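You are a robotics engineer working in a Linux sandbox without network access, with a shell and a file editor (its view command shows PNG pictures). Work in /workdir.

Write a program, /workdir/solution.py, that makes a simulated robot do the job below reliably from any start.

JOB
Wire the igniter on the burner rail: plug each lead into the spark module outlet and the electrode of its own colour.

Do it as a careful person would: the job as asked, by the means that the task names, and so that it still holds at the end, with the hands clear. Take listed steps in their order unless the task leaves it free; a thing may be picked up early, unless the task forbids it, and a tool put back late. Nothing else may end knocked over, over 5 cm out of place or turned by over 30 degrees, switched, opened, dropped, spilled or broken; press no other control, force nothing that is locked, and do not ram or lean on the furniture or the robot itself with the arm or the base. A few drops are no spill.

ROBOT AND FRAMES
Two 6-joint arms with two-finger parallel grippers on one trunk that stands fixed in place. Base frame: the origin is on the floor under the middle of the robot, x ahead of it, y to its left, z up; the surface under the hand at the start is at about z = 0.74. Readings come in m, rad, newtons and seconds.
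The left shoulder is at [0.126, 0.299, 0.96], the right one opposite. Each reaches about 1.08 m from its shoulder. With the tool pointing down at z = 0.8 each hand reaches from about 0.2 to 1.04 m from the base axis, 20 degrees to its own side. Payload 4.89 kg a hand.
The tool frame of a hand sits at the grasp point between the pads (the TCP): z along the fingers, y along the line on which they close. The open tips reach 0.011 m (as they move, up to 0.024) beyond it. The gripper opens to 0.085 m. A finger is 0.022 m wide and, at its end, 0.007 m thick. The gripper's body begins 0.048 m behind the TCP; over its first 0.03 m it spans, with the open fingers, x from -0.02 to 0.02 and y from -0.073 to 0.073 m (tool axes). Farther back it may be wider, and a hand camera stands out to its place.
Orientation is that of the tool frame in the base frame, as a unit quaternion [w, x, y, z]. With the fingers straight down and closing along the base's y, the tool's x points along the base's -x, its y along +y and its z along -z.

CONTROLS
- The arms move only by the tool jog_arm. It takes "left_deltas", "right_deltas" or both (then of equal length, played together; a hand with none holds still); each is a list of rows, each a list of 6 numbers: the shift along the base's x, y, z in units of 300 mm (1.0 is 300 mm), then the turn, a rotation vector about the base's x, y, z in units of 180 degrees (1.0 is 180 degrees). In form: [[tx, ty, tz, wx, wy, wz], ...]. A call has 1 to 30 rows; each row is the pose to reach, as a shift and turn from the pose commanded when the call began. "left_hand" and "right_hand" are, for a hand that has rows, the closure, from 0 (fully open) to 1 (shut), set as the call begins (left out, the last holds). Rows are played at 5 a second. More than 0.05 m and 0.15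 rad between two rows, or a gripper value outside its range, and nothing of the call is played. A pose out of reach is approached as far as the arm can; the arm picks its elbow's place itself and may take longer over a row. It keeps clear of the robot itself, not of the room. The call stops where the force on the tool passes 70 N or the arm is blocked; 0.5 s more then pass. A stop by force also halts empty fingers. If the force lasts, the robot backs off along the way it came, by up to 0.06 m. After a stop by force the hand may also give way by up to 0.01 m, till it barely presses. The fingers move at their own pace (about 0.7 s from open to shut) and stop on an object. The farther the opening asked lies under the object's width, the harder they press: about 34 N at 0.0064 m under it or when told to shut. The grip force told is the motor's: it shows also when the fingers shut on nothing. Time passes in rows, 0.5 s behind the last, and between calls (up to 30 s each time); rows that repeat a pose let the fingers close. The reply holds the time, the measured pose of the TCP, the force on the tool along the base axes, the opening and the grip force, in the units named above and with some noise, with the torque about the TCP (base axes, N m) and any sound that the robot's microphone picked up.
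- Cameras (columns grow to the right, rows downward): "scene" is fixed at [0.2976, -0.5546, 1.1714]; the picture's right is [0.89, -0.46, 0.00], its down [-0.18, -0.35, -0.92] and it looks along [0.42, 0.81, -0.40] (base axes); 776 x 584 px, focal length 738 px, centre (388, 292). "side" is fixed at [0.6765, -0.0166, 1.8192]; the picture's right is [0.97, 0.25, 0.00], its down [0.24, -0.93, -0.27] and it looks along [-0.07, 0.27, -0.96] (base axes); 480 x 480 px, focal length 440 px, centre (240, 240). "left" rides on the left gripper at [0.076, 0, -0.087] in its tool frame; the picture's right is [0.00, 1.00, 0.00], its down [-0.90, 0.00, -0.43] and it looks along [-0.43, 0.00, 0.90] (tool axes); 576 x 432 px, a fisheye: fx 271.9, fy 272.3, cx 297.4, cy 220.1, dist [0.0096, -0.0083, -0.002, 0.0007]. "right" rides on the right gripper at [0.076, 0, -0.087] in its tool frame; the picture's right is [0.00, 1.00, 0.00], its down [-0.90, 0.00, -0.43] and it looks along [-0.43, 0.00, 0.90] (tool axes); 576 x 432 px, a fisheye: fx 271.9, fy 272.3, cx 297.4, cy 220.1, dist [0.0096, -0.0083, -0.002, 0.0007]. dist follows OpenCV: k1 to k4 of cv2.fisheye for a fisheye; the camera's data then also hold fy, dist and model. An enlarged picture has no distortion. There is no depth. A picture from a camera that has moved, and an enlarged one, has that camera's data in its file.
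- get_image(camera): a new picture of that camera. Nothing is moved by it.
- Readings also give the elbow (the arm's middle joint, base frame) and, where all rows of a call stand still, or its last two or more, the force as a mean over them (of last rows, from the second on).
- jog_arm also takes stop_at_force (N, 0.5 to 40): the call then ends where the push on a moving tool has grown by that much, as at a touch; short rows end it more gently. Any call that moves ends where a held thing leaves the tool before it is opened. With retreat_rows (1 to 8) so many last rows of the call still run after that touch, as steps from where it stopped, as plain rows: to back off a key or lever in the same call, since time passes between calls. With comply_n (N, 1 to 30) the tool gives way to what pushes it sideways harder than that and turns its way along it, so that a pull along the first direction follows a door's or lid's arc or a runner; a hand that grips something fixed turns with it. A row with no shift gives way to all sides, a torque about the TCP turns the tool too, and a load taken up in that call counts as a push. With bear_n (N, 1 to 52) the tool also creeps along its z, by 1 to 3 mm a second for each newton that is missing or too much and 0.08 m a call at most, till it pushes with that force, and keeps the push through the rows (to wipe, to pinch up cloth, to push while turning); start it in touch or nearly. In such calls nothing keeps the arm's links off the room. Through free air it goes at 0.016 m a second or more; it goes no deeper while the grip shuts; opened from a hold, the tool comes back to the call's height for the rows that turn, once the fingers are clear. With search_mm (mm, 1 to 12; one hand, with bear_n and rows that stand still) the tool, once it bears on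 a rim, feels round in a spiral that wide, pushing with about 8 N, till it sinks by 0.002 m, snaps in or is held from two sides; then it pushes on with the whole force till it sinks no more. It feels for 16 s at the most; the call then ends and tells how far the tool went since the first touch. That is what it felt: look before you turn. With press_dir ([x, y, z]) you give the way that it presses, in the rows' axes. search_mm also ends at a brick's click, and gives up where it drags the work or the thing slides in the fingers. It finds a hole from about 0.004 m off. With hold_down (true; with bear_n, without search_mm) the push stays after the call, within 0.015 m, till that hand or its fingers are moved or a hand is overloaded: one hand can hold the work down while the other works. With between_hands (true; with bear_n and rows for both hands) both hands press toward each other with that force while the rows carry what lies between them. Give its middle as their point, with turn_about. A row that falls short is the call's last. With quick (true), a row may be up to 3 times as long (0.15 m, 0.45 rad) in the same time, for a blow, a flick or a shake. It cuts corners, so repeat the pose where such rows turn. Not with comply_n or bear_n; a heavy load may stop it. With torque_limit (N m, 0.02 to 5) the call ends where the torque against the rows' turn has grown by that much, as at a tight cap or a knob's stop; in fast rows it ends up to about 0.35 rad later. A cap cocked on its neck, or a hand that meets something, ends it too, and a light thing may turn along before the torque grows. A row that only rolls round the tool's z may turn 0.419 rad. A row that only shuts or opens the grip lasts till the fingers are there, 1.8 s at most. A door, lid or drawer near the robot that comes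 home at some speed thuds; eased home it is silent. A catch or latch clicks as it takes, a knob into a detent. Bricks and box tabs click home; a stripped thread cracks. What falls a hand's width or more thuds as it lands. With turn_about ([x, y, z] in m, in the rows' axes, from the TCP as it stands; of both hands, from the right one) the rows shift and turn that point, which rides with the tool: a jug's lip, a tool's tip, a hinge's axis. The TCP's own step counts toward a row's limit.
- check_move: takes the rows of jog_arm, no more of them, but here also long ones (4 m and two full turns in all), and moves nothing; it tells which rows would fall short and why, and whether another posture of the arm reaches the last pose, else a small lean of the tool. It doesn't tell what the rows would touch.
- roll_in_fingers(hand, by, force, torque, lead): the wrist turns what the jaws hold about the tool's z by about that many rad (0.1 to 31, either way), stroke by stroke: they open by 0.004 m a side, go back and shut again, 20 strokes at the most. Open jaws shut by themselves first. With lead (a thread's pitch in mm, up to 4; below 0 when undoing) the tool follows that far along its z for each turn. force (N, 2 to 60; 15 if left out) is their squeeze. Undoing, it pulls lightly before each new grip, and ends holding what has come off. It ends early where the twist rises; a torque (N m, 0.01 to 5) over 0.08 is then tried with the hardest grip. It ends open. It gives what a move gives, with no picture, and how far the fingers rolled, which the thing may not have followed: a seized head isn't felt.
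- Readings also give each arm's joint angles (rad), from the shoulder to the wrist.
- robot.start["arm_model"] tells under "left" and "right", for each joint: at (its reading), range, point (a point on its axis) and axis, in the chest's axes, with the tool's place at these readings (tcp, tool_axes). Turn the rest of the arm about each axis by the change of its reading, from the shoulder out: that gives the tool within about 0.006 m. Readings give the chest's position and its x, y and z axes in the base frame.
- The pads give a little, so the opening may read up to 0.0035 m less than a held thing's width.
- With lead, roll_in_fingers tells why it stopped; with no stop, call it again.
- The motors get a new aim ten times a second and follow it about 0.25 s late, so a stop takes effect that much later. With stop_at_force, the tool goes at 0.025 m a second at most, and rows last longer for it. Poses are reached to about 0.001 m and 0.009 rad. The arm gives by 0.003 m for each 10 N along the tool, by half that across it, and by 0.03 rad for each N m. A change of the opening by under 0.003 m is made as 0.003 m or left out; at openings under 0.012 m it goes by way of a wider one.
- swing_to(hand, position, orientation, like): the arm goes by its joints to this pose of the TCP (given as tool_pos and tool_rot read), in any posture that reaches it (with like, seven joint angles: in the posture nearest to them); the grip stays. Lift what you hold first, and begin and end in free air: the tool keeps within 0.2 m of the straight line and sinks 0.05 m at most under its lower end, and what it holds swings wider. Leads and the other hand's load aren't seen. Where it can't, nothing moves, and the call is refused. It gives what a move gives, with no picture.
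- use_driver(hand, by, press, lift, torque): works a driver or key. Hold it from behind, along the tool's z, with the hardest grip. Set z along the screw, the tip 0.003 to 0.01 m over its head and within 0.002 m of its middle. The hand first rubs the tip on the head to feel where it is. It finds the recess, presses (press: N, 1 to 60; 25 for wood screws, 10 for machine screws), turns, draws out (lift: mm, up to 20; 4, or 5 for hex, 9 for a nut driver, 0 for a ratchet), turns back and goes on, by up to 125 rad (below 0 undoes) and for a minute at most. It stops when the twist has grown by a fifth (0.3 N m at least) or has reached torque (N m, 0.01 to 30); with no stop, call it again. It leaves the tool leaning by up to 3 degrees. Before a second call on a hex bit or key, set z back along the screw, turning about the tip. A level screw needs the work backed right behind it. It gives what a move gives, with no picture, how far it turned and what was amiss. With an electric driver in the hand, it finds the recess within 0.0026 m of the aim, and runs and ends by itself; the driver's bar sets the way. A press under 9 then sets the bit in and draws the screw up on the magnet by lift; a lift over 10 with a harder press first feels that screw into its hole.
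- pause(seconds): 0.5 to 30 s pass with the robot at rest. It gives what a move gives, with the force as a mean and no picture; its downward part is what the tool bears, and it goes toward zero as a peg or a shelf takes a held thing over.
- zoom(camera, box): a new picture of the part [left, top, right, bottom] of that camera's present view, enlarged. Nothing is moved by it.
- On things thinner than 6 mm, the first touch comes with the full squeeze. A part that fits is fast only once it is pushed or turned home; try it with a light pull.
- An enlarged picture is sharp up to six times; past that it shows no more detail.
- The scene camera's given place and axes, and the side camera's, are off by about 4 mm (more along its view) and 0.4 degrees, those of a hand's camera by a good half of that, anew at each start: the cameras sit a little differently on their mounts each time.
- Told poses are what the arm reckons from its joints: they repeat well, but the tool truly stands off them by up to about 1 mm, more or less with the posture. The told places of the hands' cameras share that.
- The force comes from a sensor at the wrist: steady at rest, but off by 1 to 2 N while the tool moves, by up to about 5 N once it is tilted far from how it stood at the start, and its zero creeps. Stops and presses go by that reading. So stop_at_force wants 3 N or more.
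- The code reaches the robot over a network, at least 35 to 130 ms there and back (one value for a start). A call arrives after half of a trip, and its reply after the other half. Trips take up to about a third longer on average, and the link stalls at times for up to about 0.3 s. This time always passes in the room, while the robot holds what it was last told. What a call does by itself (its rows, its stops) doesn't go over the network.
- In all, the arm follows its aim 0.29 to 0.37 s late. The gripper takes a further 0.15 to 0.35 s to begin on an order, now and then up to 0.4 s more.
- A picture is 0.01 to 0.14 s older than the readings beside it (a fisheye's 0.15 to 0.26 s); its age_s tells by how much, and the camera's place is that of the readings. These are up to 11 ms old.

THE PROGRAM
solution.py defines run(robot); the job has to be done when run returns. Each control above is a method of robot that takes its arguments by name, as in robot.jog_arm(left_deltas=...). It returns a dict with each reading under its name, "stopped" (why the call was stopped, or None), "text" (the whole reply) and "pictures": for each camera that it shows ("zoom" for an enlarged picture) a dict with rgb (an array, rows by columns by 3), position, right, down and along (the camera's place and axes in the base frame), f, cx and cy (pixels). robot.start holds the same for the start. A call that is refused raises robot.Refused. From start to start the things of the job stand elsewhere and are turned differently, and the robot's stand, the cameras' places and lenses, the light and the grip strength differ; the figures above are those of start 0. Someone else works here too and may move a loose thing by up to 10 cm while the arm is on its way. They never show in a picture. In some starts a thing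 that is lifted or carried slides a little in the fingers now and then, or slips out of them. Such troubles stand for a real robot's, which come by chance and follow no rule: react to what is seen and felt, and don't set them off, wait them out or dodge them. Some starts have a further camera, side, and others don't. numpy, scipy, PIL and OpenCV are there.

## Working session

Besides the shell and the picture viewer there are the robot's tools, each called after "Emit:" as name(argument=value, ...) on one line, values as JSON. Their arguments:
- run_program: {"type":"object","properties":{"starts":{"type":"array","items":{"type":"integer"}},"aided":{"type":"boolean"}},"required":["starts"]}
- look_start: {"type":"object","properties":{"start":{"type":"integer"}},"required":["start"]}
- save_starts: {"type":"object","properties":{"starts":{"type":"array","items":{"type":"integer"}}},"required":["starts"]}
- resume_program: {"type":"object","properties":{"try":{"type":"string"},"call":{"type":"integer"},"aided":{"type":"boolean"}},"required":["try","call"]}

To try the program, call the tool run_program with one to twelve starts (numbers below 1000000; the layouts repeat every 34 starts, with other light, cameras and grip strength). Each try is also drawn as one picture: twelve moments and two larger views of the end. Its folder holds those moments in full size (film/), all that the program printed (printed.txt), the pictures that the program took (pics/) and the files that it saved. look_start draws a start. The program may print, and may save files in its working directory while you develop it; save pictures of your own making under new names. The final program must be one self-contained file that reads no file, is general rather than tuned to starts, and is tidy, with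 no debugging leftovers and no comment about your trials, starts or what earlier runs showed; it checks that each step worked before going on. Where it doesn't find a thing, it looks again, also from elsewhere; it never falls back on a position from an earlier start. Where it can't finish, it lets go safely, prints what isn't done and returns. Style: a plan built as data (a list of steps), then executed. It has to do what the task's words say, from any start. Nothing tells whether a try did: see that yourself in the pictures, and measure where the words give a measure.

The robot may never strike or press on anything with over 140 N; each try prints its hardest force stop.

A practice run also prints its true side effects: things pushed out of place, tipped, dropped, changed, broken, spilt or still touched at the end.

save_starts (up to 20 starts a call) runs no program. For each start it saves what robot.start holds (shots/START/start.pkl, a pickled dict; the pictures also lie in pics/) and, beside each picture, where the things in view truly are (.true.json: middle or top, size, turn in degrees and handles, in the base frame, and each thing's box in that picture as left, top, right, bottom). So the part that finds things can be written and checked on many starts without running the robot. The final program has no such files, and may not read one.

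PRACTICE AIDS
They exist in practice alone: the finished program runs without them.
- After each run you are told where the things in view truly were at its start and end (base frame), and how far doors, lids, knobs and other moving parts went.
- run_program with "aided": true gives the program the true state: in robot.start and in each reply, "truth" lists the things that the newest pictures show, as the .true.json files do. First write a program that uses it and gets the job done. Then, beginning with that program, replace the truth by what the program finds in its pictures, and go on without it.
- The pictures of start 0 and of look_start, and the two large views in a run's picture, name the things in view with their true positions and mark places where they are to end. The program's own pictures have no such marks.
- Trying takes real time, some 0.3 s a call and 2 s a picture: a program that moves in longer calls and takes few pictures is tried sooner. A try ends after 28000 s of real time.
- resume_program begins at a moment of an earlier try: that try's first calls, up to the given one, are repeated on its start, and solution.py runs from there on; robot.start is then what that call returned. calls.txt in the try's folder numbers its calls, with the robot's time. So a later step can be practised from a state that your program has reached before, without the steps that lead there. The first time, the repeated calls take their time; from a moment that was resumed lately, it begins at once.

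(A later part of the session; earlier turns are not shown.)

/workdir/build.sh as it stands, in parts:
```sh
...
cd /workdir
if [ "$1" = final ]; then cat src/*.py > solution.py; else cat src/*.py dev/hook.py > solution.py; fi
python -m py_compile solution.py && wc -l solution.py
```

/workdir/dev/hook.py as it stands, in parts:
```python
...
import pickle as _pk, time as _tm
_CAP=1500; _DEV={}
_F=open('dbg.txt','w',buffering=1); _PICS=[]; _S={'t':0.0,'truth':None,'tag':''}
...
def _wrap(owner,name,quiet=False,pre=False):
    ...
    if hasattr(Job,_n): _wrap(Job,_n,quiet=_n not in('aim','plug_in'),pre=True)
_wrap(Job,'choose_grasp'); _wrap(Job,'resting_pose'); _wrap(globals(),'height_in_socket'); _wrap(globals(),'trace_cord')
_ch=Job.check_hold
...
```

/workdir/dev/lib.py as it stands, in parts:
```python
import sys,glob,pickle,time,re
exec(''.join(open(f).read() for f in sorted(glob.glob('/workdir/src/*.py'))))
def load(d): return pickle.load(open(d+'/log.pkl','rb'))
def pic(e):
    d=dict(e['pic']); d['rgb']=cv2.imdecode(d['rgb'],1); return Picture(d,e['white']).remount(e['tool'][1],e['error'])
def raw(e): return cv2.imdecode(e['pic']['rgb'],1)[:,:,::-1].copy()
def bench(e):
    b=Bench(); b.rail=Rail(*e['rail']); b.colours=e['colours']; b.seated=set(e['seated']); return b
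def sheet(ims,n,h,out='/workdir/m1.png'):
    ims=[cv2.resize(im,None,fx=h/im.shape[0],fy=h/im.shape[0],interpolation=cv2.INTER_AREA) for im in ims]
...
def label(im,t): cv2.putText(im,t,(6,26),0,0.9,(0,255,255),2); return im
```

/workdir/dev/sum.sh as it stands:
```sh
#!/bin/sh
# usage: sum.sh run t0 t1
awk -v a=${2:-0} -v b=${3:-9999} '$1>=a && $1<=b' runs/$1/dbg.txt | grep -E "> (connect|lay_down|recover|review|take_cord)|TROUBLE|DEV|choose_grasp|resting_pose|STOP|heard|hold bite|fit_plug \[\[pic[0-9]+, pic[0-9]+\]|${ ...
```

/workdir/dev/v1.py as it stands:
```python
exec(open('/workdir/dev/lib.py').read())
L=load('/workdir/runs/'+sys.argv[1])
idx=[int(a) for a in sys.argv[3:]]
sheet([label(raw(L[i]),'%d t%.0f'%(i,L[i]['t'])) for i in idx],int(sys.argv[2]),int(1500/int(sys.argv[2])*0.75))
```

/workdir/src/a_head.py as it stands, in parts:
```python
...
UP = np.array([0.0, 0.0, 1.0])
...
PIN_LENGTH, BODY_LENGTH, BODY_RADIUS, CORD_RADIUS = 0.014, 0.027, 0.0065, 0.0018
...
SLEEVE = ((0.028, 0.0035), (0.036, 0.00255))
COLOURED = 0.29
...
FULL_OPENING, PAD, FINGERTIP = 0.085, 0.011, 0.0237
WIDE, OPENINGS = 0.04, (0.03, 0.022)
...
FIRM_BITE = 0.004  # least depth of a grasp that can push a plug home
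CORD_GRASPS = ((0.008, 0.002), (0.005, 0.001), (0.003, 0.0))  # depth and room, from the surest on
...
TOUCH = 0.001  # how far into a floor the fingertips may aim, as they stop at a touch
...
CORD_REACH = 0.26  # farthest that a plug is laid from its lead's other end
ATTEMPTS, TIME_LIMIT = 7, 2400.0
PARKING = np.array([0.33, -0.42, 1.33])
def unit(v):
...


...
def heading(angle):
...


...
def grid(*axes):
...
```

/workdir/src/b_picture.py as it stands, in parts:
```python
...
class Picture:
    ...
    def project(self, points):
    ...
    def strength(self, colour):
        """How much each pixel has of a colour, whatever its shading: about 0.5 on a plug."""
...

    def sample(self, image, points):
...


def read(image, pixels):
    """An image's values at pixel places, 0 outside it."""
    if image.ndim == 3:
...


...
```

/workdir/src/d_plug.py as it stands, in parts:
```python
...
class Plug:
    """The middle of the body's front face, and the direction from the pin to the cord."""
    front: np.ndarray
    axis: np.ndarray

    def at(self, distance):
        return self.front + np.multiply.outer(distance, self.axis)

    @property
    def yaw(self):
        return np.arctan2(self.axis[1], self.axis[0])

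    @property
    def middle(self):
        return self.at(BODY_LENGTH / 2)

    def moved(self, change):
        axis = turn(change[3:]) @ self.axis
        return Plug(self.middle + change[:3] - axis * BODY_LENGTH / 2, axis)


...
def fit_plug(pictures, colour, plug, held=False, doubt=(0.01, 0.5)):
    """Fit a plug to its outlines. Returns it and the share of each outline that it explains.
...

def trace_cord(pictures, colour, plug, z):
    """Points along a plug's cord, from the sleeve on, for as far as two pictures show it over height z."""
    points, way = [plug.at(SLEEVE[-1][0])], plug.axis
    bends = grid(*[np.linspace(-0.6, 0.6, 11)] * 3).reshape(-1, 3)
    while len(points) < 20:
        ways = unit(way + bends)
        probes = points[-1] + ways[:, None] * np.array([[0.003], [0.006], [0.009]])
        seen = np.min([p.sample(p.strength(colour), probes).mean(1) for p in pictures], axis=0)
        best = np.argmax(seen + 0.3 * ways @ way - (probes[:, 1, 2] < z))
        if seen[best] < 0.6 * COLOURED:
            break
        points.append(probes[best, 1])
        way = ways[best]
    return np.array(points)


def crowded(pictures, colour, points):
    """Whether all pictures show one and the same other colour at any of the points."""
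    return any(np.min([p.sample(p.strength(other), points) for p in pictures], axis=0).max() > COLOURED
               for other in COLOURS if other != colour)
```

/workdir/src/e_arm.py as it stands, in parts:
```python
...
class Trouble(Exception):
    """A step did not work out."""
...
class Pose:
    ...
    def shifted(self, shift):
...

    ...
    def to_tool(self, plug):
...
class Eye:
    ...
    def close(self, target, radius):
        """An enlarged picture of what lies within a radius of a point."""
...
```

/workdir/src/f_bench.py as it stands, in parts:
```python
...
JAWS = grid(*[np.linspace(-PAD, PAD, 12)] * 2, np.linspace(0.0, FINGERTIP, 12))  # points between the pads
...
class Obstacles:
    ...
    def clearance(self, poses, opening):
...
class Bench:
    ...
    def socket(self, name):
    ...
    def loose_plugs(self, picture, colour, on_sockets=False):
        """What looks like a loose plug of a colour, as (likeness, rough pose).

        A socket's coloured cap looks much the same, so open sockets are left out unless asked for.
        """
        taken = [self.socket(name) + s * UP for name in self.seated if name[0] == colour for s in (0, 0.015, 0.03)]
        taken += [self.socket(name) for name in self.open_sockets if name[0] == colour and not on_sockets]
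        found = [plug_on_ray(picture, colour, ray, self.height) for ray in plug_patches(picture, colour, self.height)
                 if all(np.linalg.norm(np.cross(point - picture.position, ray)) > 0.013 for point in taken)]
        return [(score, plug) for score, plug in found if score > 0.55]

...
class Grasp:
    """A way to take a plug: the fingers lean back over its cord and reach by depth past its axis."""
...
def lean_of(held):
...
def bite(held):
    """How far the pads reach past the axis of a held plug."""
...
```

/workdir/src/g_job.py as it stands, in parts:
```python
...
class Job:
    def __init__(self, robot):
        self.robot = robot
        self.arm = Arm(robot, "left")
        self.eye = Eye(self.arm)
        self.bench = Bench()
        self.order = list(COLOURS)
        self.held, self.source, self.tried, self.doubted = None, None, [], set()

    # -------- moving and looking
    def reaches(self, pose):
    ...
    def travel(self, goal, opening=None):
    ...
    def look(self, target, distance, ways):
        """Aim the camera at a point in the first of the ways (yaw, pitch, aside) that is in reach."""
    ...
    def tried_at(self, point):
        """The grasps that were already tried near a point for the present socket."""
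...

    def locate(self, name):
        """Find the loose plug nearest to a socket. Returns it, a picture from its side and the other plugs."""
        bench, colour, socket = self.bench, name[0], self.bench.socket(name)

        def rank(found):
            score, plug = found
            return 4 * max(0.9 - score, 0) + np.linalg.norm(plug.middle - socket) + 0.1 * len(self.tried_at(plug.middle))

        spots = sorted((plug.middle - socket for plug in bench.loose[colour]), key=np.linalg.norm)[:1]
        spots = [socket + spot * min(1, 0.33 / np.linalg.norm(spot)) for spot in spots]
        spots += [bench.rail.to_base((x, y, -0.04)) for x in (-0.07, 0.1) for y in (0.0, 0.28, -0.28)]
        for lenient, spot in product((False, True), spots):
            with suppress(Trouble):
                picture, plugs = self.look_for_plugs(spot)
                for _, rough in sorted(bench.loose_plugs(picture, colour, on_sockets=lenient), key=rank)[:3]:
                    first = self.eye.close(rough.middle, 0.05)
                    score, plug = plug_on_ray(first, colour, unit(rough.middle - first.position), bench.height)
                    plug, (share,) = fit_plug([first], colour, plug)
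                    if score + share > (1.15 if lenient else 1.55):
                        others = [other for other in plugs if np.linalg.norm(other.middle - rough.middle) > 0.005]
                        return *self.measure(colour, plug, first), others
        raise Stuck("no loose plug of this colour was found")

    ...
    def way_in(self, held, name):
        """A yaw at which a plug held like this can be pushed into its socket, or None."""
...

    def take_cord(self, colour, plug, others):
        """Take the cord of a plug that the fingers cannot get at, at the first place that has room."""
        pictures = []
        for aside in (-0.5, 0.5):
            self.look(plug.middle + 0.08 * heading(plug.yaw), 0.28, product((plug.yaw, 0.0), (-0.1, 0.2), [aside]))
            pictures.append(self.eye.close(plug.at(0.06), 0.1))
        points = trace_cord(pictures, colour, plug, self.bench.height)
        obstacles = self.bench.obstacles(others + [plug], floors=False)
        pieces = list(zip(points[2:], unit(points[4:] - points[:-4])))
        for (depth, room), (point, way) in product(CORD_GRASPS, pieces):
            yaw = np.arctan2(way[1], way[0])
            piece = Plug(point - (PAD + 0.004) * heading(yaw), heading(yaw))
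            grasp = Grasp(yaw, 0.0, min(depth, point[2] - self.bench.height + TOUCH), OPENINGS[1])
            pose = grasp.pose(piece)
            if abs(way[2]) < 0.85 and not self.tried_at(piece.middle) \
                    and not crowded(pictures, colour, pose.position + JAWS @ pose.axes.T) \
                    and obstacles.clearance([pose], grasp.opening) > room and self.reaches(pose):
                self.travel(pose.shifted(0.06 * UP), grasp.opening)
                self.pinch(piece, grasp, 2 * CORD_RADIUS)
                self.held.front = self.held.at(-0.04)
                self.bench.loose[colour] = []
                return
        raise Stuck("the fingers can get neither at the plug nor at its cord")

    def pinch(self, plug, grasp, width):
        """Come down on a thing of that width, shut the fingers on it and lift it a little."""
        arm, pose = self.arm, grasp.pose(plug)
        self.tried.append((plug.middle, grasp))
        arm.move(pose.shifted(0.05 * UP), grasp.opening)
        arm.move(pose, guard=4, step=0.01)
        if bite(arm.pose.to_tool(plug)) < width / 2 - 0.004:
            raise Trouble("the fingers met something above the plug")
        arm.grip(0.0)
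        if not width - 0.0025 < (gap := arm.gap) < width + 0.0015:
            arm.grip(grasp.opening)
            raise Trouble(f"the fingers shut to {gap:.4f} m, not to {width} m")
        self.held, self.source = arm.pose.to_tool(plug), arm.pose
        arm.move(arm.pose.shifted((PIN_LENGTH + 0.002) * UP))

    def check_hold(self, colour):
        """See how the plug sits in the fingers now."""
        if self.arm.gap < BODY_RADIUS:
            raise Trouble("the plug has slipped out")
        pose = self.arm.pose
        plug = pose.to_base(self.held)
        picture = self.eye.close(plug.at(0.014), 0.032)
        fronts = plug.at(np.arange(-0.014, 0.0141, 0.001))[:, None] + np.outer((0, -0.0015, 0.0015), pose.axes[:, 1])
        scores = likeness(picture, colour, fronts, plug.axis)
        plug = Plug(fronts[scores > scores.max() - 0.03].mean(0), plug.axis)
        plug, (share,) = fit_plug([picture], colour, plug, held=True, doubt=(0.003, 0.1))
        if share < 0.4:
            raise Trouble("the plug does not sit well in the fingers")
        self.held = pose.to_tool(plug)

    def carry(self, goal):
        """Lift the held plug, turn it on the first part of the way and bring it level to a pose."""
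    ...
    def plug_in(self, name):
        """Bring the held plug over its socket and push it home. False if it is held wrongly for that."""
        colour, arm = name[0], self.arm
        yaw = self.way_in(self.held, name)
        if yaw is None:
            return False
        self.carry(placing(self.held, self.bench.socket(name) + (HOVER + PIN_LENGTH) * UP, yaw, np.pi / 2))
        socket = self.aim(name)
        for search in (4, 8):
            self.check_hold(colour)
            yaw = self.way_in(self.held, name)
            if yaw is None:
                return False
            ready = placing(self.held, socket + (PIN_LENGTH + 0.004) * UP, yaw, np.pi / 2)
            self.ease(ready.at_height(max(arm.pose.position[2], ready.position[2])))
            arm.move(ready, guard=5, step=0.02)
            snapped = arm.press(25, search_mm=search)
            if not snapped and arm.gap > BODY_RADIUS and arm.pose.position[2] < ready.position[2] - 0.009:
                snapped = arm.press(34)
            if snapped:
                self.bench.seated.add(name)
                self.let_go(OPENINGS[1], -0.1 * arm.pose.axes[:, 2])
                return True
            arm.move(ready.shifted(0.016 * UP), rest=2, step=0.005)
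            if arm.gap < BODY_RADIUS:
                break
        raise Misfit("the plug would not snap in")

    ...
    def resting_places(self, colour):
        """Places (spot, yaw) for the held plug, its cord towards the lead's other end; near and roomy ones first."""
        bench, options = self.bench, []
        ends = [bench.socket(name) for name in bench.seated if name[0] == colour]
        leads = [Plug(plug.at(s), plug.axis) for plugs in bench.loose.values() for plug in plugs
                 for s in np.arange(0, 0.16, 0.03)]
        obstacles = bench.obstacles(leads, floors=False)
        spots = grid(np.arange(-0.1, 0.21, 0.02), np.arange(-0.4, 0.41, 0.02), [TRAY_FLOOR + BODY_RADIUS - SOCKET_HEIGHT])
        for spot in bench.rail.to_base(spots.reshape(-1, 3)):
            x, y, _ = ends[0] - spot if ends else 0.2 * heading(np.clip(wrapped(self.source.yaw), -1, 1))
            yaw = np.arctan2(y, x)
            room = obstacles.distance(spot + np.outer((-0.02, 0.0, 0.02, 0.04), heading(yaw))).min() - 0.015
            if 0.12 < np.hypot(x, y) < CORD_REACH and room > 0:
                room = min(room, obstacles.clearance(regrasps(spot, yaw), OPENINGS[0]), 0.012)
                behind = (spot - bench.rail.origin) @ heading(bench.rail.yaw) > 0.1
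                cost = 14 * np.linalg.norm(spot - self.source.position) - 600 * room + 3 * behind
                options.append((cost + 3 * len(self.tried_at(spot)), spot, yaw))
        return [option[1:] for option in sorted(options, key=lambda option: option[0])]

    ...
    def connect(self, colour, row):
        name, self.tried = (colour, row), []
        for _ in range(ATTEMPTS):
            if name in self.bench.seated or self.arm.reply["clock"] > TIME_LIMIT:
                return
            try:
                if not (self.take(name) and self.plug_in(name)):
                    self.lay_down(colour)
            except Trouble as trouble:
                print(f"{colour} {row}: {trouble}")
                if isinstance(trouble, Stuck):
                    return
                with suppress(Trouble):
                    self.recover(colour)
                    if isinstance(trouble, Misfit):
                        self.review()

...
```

```bash
cd /workdir && python dev/v1.py 017_start194 4 35 36 37 38 39 40 41 42; for s in 196 185 171 189; do echo == $s; sh dev/sum.sh 017_start$s 0 999 | grep -B5 '> lay_down' | grep -E 'Grasp|None|hold bite|lay_down|fit' | grep -B3 lay_down | cut -c1-130; done
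```

```text
== 196
  42.9    fit pic10 [Plug(c=[0.6191, 0.6317, 0.7505] yaw=-8 rise=0.8), [0.9058, 1.0]] ERR [0.1, -1.3, 0.5] rise_true 0
  42.9    Grasp(yaw=-8 lean=45 d=0.0060 o=0.030) 
  67.0    hold bite 6.0 -> 4.0 lean 45 -> 43 along -0.3
  67.0 > lay_down [blue] call 37
--
 105.4    Grasp(yaw=-25 lean=-30 d=0.0060 o=0.022) 
 110.8    fit pic16 [Plug(c=[0.6477, 0.6172, 0.7505] yaw=-25 rise=-0.6), [1.0, 1.0]] ERR [0.7, -0.8, -0.5] rise_true 0
 110.8    Grasp(yaw=-25 lean=-30 d=0.0060 o=0.022) 
 117.1 > lay_down [blue] call 59
--
 149.7    fit pic20 [Plug(c=[0.6767, 0.6366, 0.7501] yaw=-32 rise=0.9), [0.5612, 0.9914]] ERR [0.7, -1.4, 0.1] rise_true 0
 149.7    Grasp(yaw=-32 lean=40 d=0.0060 o=0.030) 
 174.1    hold bite 6.0 -> 3.4 lean 40 -> 37 along -0.9
 174.1 > lay_down [blue] call 85
 266.7    fit pic31 [Plug(c=[0.7549, 0.5871, 0.7494] yaw=-175 rise=0.1), [1.0, 0.9781]] ERR [0.9, -1.9, -0.6] rise_true 0
 266.7    None 
 290.0 > lay_down [blue] call 137
== 185
 101.7    fit pic16 [Plug(c=[0.6911, 0.6588, 0.7531] yaw=-93 rise=18.6), [0.635, 1.0]] ERR [0.1, 0.8, 0.1] rise_true 18
 101.7    Grasp(yaw=-93 lean=50 d=0.0060 o=0.030) 
 129.6    hold bite 6.0 -> 3.2 lean 50 -> 48 along 1.3
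 129.6 > lay_down [blue] call 63
--
 444.3    fit pic52 [Plug(c=[0.7362, 0.0068, 0.7508] yaw=9 rise=0.1), [1.0, 1.0]] ERR [1.2, 0.8, 0.8] rise_true 0
 444.3    Grasp(yaw=9 lean=20 d=0.0060 o=0.030) 
 475.5    hold bite 6.0 -> 3.8 lean 20 -> 20 along -0.1
 475.5 > lay_down [green] call 224
 522.8    fit pic57 [Plug(c=[0.7136, 0.17, 0.7471] yaw=-166 rise=0.5), [1.0, 1.0]] ERR [0.6, 1.0, 0.1] rise_true 0
 522.8    None 
 539.6 > lay_down [green] call 251
--
 624.8    Grasp(yaw=45 lean=30 d=0.0070 o=0.030) 
 628.9    fit pic69 [Plug(c=[0.6104, 0.183, 0.7462] yaw=45 rise=0.2), [1.0, 1.0]] ERR [1.4, 1.0, -0.8] rise_true 0
 628.9    Grasp(yaw=45 lean=30 d=0.0060 o=0.030) 
 635.5 > lay_down [green] call 295
== 171
 323.7    fit pic40 [Plug(c=[0.6531, 0.1482, 0.7535] yaw=88 rise=8.4), [1.0, 1.0]] ERR [1.1, 0.2, 1.5] rise_true 8
 323.7    Grasp(yaw=88 lean=40 d=0.0070 o=0.022) 
 353.1    hold bite 7.0 -> 3.7 lean 40 -> 40 along -1.0
 353.1 > lay_down [red] call 167
--
 512.4    Grasp(yaw=82 lean=40 d=0.0035 o=0.030) 
 516.6    fit pic58 [Plug(c=[0.6472, 0.1646, 0.754] yaw=82 rise=19.3), [1.0, 1.0]] ERR [1.2, 0.6, 1.0] rise_true 19
 516.6    Grasp(yaw=82 lean=35 d=0.0035 o=0.030) 
 523.4 > lay_down [green] call 241
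== 189
 366.2    fit pic45 [Plug(c=[0.6385, 0.0105, 0.7524] yaw=-1 rise=0.5), [1.0, 1.0]] ERR [0.5, 0.5, 2.4] rise_true 0
 366.2    Grasp(yaw=-1 lean=40 d=0.0070 o=0.030) 
 396.7    hold bite 7.0 -> 3.9 lean 40 -> 39 along -1.1
 396.7 > lay_down [green] call 191
--
 488.7    Grasp(yaw=54 lean=45 d=0.0035 o=0.030) 
 492.8    fit pic57 [Plug(c=[0.6562, 0.15, 0.7578] yaw=54 rise=2.7), [1.0, 1.0]] ERR [1.2, -0.0, 0.8] rise_true 2
 492.8    Grasp(yaw=64 lean=-30 d=0.0060 o=0.030) 
 501.5 > lay_down [green] call 238
```

View /workdir/m1.png

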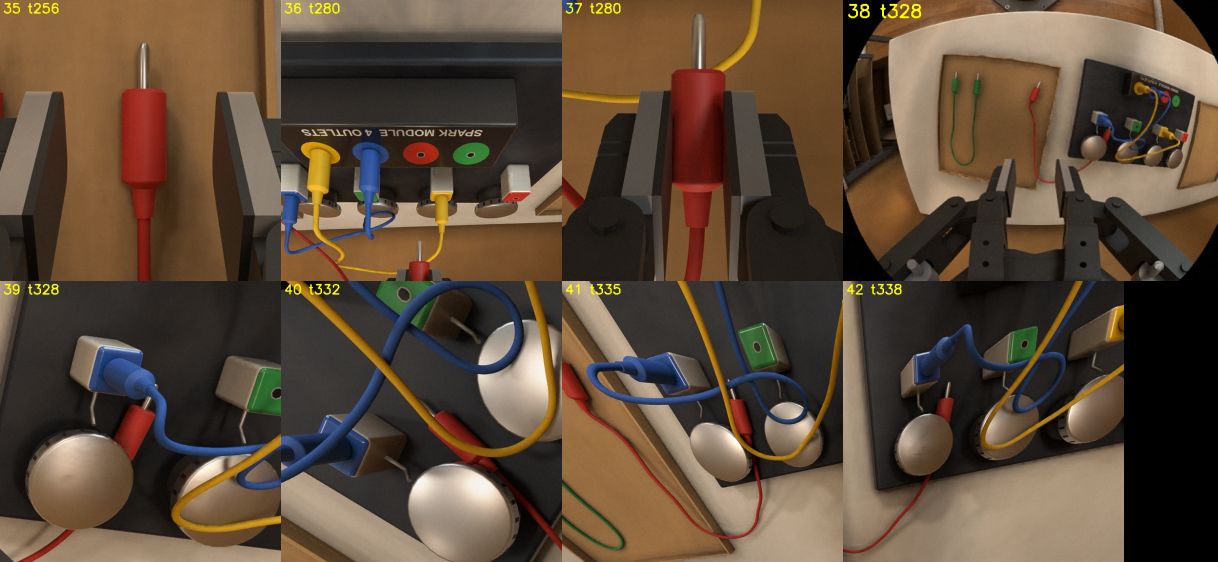

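```bash
cd /workdir && cat > dev/t_bite.py <<'E'
exec(open('/workdir/dev/lib.py').read())
rows=[]
for d in sorted(glob.glob('runs/01[157]_*')):
    L=load(d); lines=[l.split() for l in open(d+'/dbg.txt') if 'hold bite' in l]
    for e in L:
        if not e['tag'].startswith('check_hold') or e['held'] is None: continue
        c=e['tag'].split()[1]; pos,ax=e['tool']; held=Plug(*e['held']); b=Plug(pos+ax@held.front,ax@held.axis)
        T=[t for t in e['truth'] if t['name']==c+' plug']
        m=[l for l in lines if abs(float(l[0])-e['t'])<0.3]
        if not T or not m: continue
        t=min(T,key=lambda t:np.linalg.norm(t['centre']-b.middle)); ctr=(np.array(t['centre'])-pos)@ax
        true=Plug(ctr-0.011*held.axis,held.axis)
        rows.append((int(d.split('start')[1]),e['t'],1000*bite(held),float(m[0][5]),1000*bite(true),np.degrees(lean_of(held)),float(m[0][9]),t['tilt'],1000*(true.front-held.front)@held.axis,float(m[0][11]),1000*true.front[1]))
R=np.array(rows); np.set_printoptions(precision=1,suppress=True,linewidth=200); pickle.dump(R,open('dev/bite.pkl','wb'))
print(len(R)); 
for n,v in (('true-planned',R[:,4]-R[:,2]),('meas-true',R[:,3]-R[:,4]),('meas-planned',R[:,3]-R[:,2]),('tilt',R[:,7]),('along true',R[:,8]),('along meas-true',R[:,9]-R[:,8]),('y',R[:,10])): print(n,'mean %.2f sd %.2f'%(v.mean(),v.std()),np.percentile(v,[0,5,50,95,100]))
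print(np.corrcoef(R[:,4]-R[:,2],R[:,3]-R[:,2])[0,1])
print('start t planned meas true lean leanmeas tilt along alongmeas y'); print(R[(R[:,3]<4.3)|(R[:,4]<4)])
E
python dev/t_bite.py
```

```text
229
true-planned mean -0.32 sd 0.89 [-4.  -1.7 -0.3  1.   2.3]
meas-true mean -0.44 sd 1.19 [-3.  -2.2 -0.5  1.4  4.9]
meas-planned mean -0.76 sd 1.16 [-5.2 -2.6 -0.9  1.   3.6]
tilt mean 1.76 sd 1.43 [ 0.  0.  1.  4. 11.]
along true mean -0.13 sd 1.17 [-3.7 -2.1 -0.1  1.7  2.6]
along meas-true mean 0.19 sd 0.78 [-1.7 -1.   0.1  1.5  2.9]
y mean -0.08 sd 0.82 [-2.6 -1.9 -0.   1.4  2.3]
0.3515835124378492
start t planned meas true lean leanmeas tilt along alongmeas y
[[ 52.  402.5   5.    3.8   5.6  35.   34.    1.    0.2  -1.5   0.1]
 [ 65.   74.2   6.    4.2   5.   45.   43.    1.    0.4   0.9   0.6]
 [122.  124.    6.    3.6   6.4  50.   48.    2.   -2.3  -2.5  -1.3]
 [ 36.  283.3   5.    4.8   3.7  45.   46.    1.   -0.8  -0.2   0.4]
 [171.  353.1   7.    3.7   5.5  40.   40.    2.   -2.2  -1.    0.2]
 [171.  487.6   7.    4.1   5.7  35.   35.    1.   -1.3  -0.9  -0.3]
 [176.  450.2   6.    3.7   5.4  50.   48.    4.    1.    1.4  -0.4]
 [182.   67.1   6.    4.    6.4  45.   44.    1.   -1.8  -0.    0. ]
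 [182.  177.2   6.    4.2   5.5  45.   45.    1.   -2.   -1.3  -0.6]
 [185.  129.6   6.    3.2   5.2  50.   48.    3.    1.    1.3  -0.3]
 [185.  475.5   6.    3.8   5.4  20.   20.    1.   -0.8  -0.1  -0.6]
 [185.  600.6   6.    4.2   5.6  45.   44.    1.   -1.   -0.4  -0.3]
 [187.  395.7   7.    6.4   3.9  45.   45.    2.   -0.7   0.9  -0.3]
 [189.  396.7   7.    3.9   5.6  40.   39.    2.   -3.1  -1.1  -0.4]
 [194.  280.1   7.    3.6   3.   35.   33.    2.   -0.3  -0.9  -0.2]
 [196.   67.    6.    4.    6.5  45.   43.    1.   -0.7  -0.3   0.3]
 [196.  174.1   6.    3.4   6.4  40.   37.    4.   -0.8  -0.9   0.7]]
```

```bash
cd /workdir && cat > dev/lays.py <<'E'
import sys,glob,re
for d in sorted(sum((glob.glob('runs/%s_*'%a) for a in sys.argv[1:]),[])):
    L=open(d+'/dbg.txt').read().split('\n'); name=g=pl=''; hb=None
    rail=[float(x) for x in re.search(r'mount.*?Rail\(\[(.*?)\]',' '.join(L)).group(1).split(',')] if 'mount' in ' '.join(L) else [0,0,0]
    rel=lambda s:'(%+.2f %+.2f)'%tuple(float(x)-r for x,r in zip(s.split(',')[:2],rail))
    for i,l in enumerate(L):
        if '> connect' in l: name=''.join(w[0] for w in re.findall(r'\w+',l.split('[')[1])[:2])
        if 'choose_grasp' in l:
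            g=l.split('-> ')[1]; m=re.search(r'c=\[(.*?)\] yaw=(-?\d+)',l); pl=rel(m.group(1))+' y'+m.group(2); hb=None
        if 'hold bite' in l: hb=l.split()[5]
        if '> lay_down' in l:
            m=re.search(r'Pose\(\[(.*?)\] (-?\d+) (-?\d+)',L[i+1]); nxt=[]
            for k in L[i+1:]:
                if '> let_go' in k: break
                if 'STOP' in k and "force': 8" in k: nxt.append('TAUT')
            after=next((k.split('-> ')[1] for k in L[i+1:] if 'choose_grasp' in k),'')
            print(d[5:8],d[14:],l.split()[0],name,pl,re.sub(r'Grasp|yaw=-?\d+ |0\.0','',g),'bite '+hb if hb else '','=>',rel(m.group(1))+' y'+m.group(2) if m else 'noroom',*nxt,re.sub(r'Grasp|0\.0','',after))
E
python dev/lays.py 011 015 017 | grep -v bite
```

```text
011 36 106.3 be (+0.02 +0.23) y-93 None   => (-0.06 +0.19) y-92 (yaw=-97 lean=45 d=070 o=30) 
011 45 487.4 ge (+0.01 -0.21) y92 (lean=10 d=070 o=30)   => (+0.02 +0.28) y-110 (yaw=-86 lean=45 d=070 o=30) 
015 102 311.4 re (-0.12 -0.24) y60 (lean=50 d=035 o=22)   => (-0.13 +0.19) y-71 TAUT TAUT (yaw=57 lean=45 d=060 o=30) 
015 136 318.0 re (-0.11 -0.24) y60 (lean=50 d=035 o=22)   => (-0.13 +0.19) y-71 (yaw=-80 lean=45 d=070 o=30) 
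015 140 309.1 re (-0.05 -0.24) y85 (lean=45 d=035 o=22)   => (-0.10 -0.19) y80 (yaw=74 lean=45 d=070 o=30) 
015 140 462.5 ge (-0.06 -0.22) y73 None   => (-0.01 +0.25) y-106 (yaw=-70 lean=45 d=070 o=30) 
015 36 105.8 be (+0.02 +0.23) y-91 None   => (-0.06 +0.19) y-92 (yaw=-96 lean=45 d=070 o=30) 
017 171 523.4 ge (-0.02 -0.23) y82 (lean=35 d=035 o=30)   => (+0.01 +0.27) y-107 (yaw=-95 lean=45 d=070 o=30) 
017 185 539.6 go (+0.03 -0.22) y-166 None   => (-0.07 -0.28) y-57 (yaw=-8 lean=45 d=060 o=30) 
017 185 635.5 ge (-0.07 -0.20) y45 (lean=30 d=060 o=30)   => (-0.08 +0.22) y-84 (yaw=-122 lean=45 d=070 o=30) 
017 186 99.7 be (-0.07 +0.25) y-74 (lean=-30 d=070 o=30)   => (+0.17 +0.05) y-164 (yaw=-157 lean=45 d=070 o=30) 
017 187 322.1 re (-0.09 -0.26) y70 (lean=-30 d=060 o=30)   => (-0.08 +0.26) y-86 (yaw=-76 lean=45 d=070 o=30) 
017 189 501.5 ge (-0.01 -0.23) y54 (lean=-30 d=060 o=30)   => (-0.04 +0.30) y-98 (yaw=-130 lean=45 d=070 o=30) 
017 192 108.1 be (-0.08 +0.27) y-74 (lean=-30 d=050 o=22)   => (-0.08 -0.25) y87 (yaw=74 lean=45 d=060 o=30) 
017 192 285.1 ye (-0.04 +0.24) y-84 (lean=-30 d=060 o=30)   => (+0.15 +0.06) y-153 (yaw=-137 lean=30 d=060 o=30) 
017 196 117.1 bo (-0.05 +0.24) y-25 (lean=-30 d=060 o=22)   => (-0.02 +0.26) y-25 (yaw=-32 lean=45 d=060 o=30) 
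017 196 290.0 be (+0.06 +0.21) y-175 None   => (+0.12 -0.03) y176 (yaw=111 lean=35 d=060 o=30) 
```

```bash
cd /workdir && cat > dev/t_vox.py <<'E'
exec(open('/workdir/dev/lib.py').read())
def cord_pieces(pictures, colour, plug, z):
    sleeve, span = plug.at(SLEEVE[-1][0]), np.arange(-0.12, 0.12, 0.0015)
    points = grid(sleeve[0] + span, sleeve[1] + span, z + np.arange(0.0, 0.12, 0.0015)).reshape(-1, 3)
    for picture in pictures:
        points = points[picture.sample(picture.strength(colour), points) > COLOURED]
    pieces = []
    for point in sorted(points[::3], key=lambda point: np.linalg.norm(point - sleeve)):
        near = points[np.linalg.norm(points - point, axis=1) < PAD]
        middle = near.mean(0)
        if len(near) > 12 and all(np.linalg.norm(middle - piece.front) > 0.004 for piece in pieces):
            spread, axes = np.linalg.eigh(np.cov(near.T))
            if spread[2] > 0.005 ** 2 and spread[1] < 0.0025 ** 2:
                pieces.append(Plug(middle, axes[:, 2] * np.sign(axes[:, 2] @ (middle - plug.middle))))
    return pieces, points
ims=[]
for d in sorted(glob.glob('runs/01[5-7]_*')):
    txt=open(d+'/dbg.txt').read(); M=re.findall(r'> take_cord \[(\w+), Plug\(c=\[(.*?)\] yaw=(-?\d+) rise=(.*?)\).*?trace_cord \[\[pic(\d+), pic(\d+)',txt,re.S)
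    if not M: continue
    L=load(d)
    for c,p,y,r,i,j in M[:3 if 'start13' in d or 'start30' in d else 1]:
        y,r=np.radians([float(y),float(r)]); ax=np.cos(r)*heading(y)+np.sin(r)*UP; pl=Plug(np.array(eval(p))-0.011*ax,ax); P=[pic(L[int(i)]),pic(L[int(j)])]
        t=time.time(); pcs,pts=cord_pieces(P,c,pl,0.74); tr=trace_cord(P,c,pl,0.74)
        dist=[np.min(np.linalg.norm(np.cross(tr[1:]-q.front,unit(np.diff(tr,axis=0))),axis=1)+10*np.maximum(np.linalg.norm(tr[1:]-q.front,axis=1)-0.007,0)) for q in pcs[:5]] if len(tr)>1 else []
        print(d[5:],c,len(pts),len(pcs),len(tr),'%.1fs'%(time.time()-t),np.round(np.array(dist)*1000,1))
        im=raw(L[int(i)])
        for k,q in enumerate(pcs):
            a,b=P[0].project(q.at(np.array([0,0.003]))).round().astype(int); cv2.circle(im,tuple(a),5 if k==0 else 3,(255,0,255),-1); cv2.line(im,tuple(a),tuple(b),(255,255,255),1)
        ims.append(label(im,d[14:]))
sheet(ims[:15],5,300)
E
python dev/t_vox.py
```

```text
015_start140 green 2172 21 18 0.6s [16.2  0.7  0.1  0.2  0.3]
015_start36 blue 2055 18 16 0.3s [13.8  0.8  0.4  0.2  0.4]
016_start13 green 8197 27 20 1.4s [0.9 0.2 0.7 1.5 1. ]
016_start13 green 2318 29 20 0.4s [5.5 1.7 1.2 0.8 0.6]
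016_start13 green 13409 66 2 2.6s [395.4 440.4 503.4 483.6 435.7]
016_start3 red 18167 71 20 4.9s [1.2 0.9 0.9 1.5 1.3]
016_start30 yellow 25978 5 20 8.3s [  1.6   1.3   1.    1.7 582.5]
016_start30 yellow 5066 29 4 0.7s [177.2 186.1 195.  169.7 616.1]
016_start30 yellow 4640 29 4 0.6s [161.8 169.9 177.5 180.5 352.5]
016_start8 blue 1934 17 17 0.3s [20.1  0.3  0.5  0.9  1. ]
017_start185 green 2532 44 20 0.4s [11.6  0.3  0.3  0.5  0.3]
017_start194 red 2848 34 1 0.5s []
017_start196 blue 2402 28 20 0.4s [1.6 0.8 1.1 1.3 1.6]
```

View /workdir/m1.png

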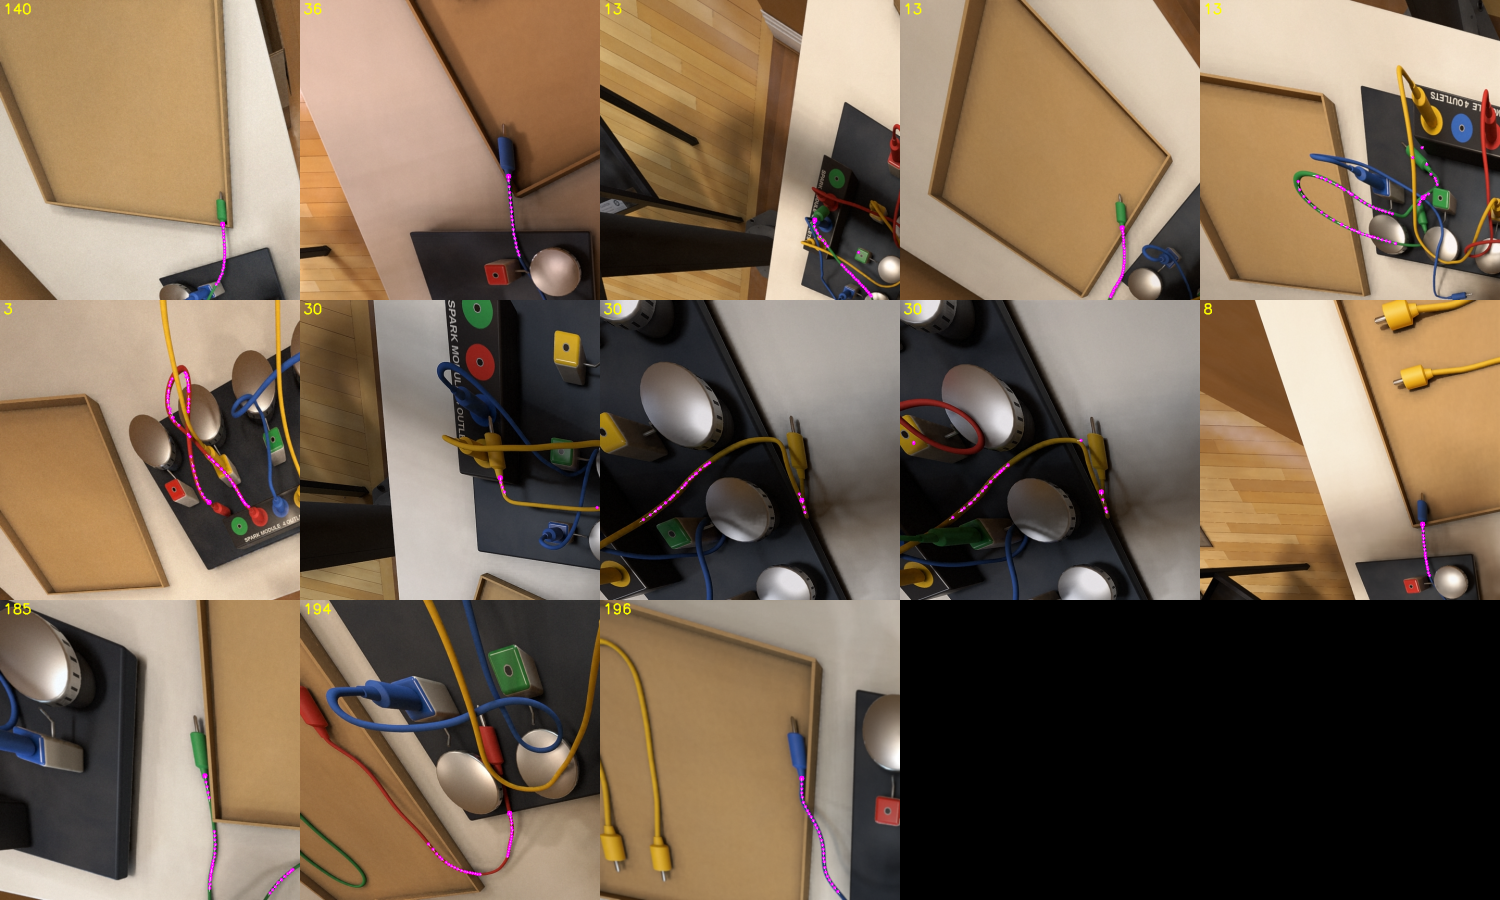

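```bash
cd /workdir && python - <<'E'
def sub(p,a,b):
    s=open(p).read(); assert s.count(a)==1,(p,a,s.count(a)); open(p,'w').write(s.replace(a,b))
def between(p,a,b,new):
    s=open(p).read(); open(p,'w').write(s[:s.index(a)]+new+s[s.index(b):])
g='src/g_job.py'
between('src/d_plug.py','def trace_cord','def crowded','''def cord_pieces(pictures, colour, around, z):
    """Straight pieces of cord (middle, direction) that all pictures show round a point and over height z."""
    span = np.arange(-0.12, 0.12, 0.0015)
    points = grid(around[0] + span, around[1] + span, z + span[span >= 0]).reshape(-1, 3)
    for picture in pictures:
        points = points[picture.sample(picture.strength(colour), points) > COLOURED]
    pieces = []
    for point in points[::3]:
        near = points[np.linalg.norm(points - point, axis=1) < PAD]
        middle = near.mean(0)
        if len(near) > 12 and all(np.linalg.norm(middle - other) > 0.004 for other, _ in pieces):
            spread, axes = np.linalg.eigh(np.cov(near.T))
            if spread[2] > 0.005 ** 2 and spread[1] < 0.0025 ** 2:
                pieces.append((middle, axes[:, 2] * np.sign(axes[:, 2] @ (middle - around))))
    return pieces


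''')
between(g,'    def take_cord','    def pinch','''    def take_cord(self, colour, plug, others):
        """Take the cord of a plug that the fingers cannot get at, as near to the plug as there is room."""
        bench, pictures, options = self.bench, [], []
        for pitches, aside in (((-0.1, 0.2), -0.45), ((-0.1, 0.2), 0.45), ((0.45, -0.55), 0.0)):
            self.look(plug.middle + 0.08 * heading(plug.yaw), 0.28, product((plug.yaw, 0.0), pitches, [aside]))
            pictures.append(self.eye.close(plug.at(0.05), 0.11))
        obstacles, sleeve = bench.obstacles(others + [plug], floors=False), plug.at(SLEEVE[-1][0])
        for (point, way), (depth, room) in product(cord_pieces(pictures, colour, plug.middle, bench.height), CORD_GRASPS):
            yaw, length = np.arctan2(way[1], way[0]), np.linalg.norm(point - sleeve)
            piece = Plug(point - (PAD + 0.004) * heading(yaw), heading(yaw))
            grasp = Grasp(yaw, 0.0, min(depth, point[2] - bench.height + TOUCH), OPENINGS[1])
            pose = grasp.pose(piece)
            if length > PAD and abs(way[2]) < 0.85 and not self.tried_at(piece.middle) \\
                    and all(np.linalg.norm(end + 0.036 * UP - point) > length for end in bench.fast_ends(colour)) \\
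                    and not crowded(pictures, colour, pose.position + JAWS @ pose.axes.T) \\
                    and obstacles.clearance([pose], grasp.opening) > room:
                options.append((length - 8 * depth, length, piece, grasp))
        for _, length, piece, grasp in sorted(options, key=lambda option: option[0]):
            if self.reaches(grasp.pose(piece)):
                self.travel(grasp.pose(piece).shifted(0.06 * UP), grasp.opening)
                self.pinch(piece, grasp, 2 * CORD_RADIUS)
                self.held.front = self.held.at(-0.025 - min(length, 0.05))
                bench.loose[colour] = []
                return
        again = self.out_of_reach(plug)
        self.blocked.append(plug.middle)
        raise (Stuck if again else Trouble)("the fingers can get neither at the plug nor at its cord")

''')
sub(g,'''    def locate(self, name):''','''    def out_of_reach(self, plug):
        return any(np.linalg.norm(place - plug.middle) < 0.03 for place in self.blocked)

    def locate(self, name):''')
sub(g,'''            return 4 * max(0.9 - score, 0) + np.linalg.norm(plug.middle - socket) + 0.1 * len(self.tried_at(plug.middle))
''','''            setbacks = len(self.tried_at(plug.middle)) + 5 * self.out_of_reach(plug)
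            return 4 * max(0.9 - score, 0) + np.linalg.norm(plug.middle - socket) + 0.1 * setbacks
''')
sub(g,'''        self.held, self.source, self.tried, self.doubted = None, None, [], set()
''','''        self.held, self.source = None, None
        self.tried, self.blocked, self.doubted = [], [], set()
''')
sub(g,'''        name, self.tried = (colour, row), []
''','''        name, self.tried, self.blocked = (colour, row), [], []
''')
sub('src/f_bench.py','''    @property
    def open_sockets(self):''','''    def fast_ends(self, colour):
        return [self.socket(name) for name in self.seated if name[0] == colour]

    @property
    def open_sockets(self):''')
sub('src/f_bench.py','''[self.socket(name) + s * UP for name in self.seated if name[0] == colour for s in (0, 0.015, 0.03)]''','''[end + s * UP for end in self.fast_ends(colour) for s in (0, 0.015, 0.03)]''')
sub(g,'''        bench, options = self.bench, []
        ends = [bench.socket(name) for name in bench.seated if name[0] == colour]
''','''        bench, ends, options = self.bench, self.bench.fast_ends(colour), []
''')
sub(g,'''            if 0.12 < np.hypot(x, y) < CORD_REACH and room > 0:
''','''            far = np.linalg.norm(spot - self.source.position)
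            if (0.12 < np.hypot(x, y) < CORD_REACH if ends else far < FREE_SHIFT) and room > 0:
''')
sub(g,'''                cost = 14 * np.linalg.norm(spot - self.source.position) - 600 * room + 3 * behind
                options.append((cost + 3 * len(self.tried_at(spot)), spot, yaw))
''','''                options.append((14 * far - 600 * room + 3 * (behind + len(self.tried_at(spot))), spot, yaw))
''')
sub(g,'0.2 * heading(np.clip','heading(np.clip')
sub('src/a_head.py','''ATTEMPTS,''','''FREE_SHIFT = 0.22  # farthest that a plug is moved to lay it down, if it drags the other plug along
ATTEMPTS,''')
sub(g,'''        plug, (share,) = fit_plug([picture], colour, plug, held=True, doubt=(0.003, 0.1))
        if share < 0.4:
            raise Trouble("the plug does not sit well in the fingers")
        self.held = pose.to_tool(plug)
''','''        seen, (share,) = fit_plug([picture], colour, plug, held=True, doubt=(0.003, 0.1))
        if share < 0.4:
            raise Trouble("the plug does not sit well in the fingers")
        # One picture tells the plug's distance less well than the grasp does.
        ray = unit(seen.middle - picture.position)
        self.held = pose.to_tool(Plug(seen.front - 0.6 * ray * (ray @ (seen.middle - plug.middle)), seen.axis))
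''')
sub(g,'''            if bite(held) > FIRM_BITE and 0.4 < home.pitch < 1.3 and obstacles.clearance([home], OPENINGS[1]) > 0 \\
''','''            if 0.4 < home.pitch < 1.3 and obstacles.clearance([home], OPENINGS[1]) > 0 \\
''')
sub(g,'''        yaw = self.way_in(self.held, name)
        if yaw is None:
            return False
        self.carry(''','''        yaw = self.way_in(self.held, name)
        if yaw is None or bite(self.held) < FIRM_BITE:
            return False
        self.carry(''')
sub(g,'''            if yaw is None:
                return False
            ready''','''            if yaw is None or bite(self.held) < 0.7 * FIRM_BITE:
                return False
            ready''')
sub('dev/hook.py',"; _wrap(globals(),'trace_cord')","; _wrap(globals(),'cord_pieces')")
E
sed -i "s/^_CAP=1500; _DEV={}/_CAP=1800; _DEV={'cord':[('blue','electrode'),('red','outlet'),('green','electrode'),('yellow','electrode')]}/" dev/hook.py && ./build.sh && sh dev/sum.sh 017_start189 360 400 | head -0
```

```text
1382 solution.py
```

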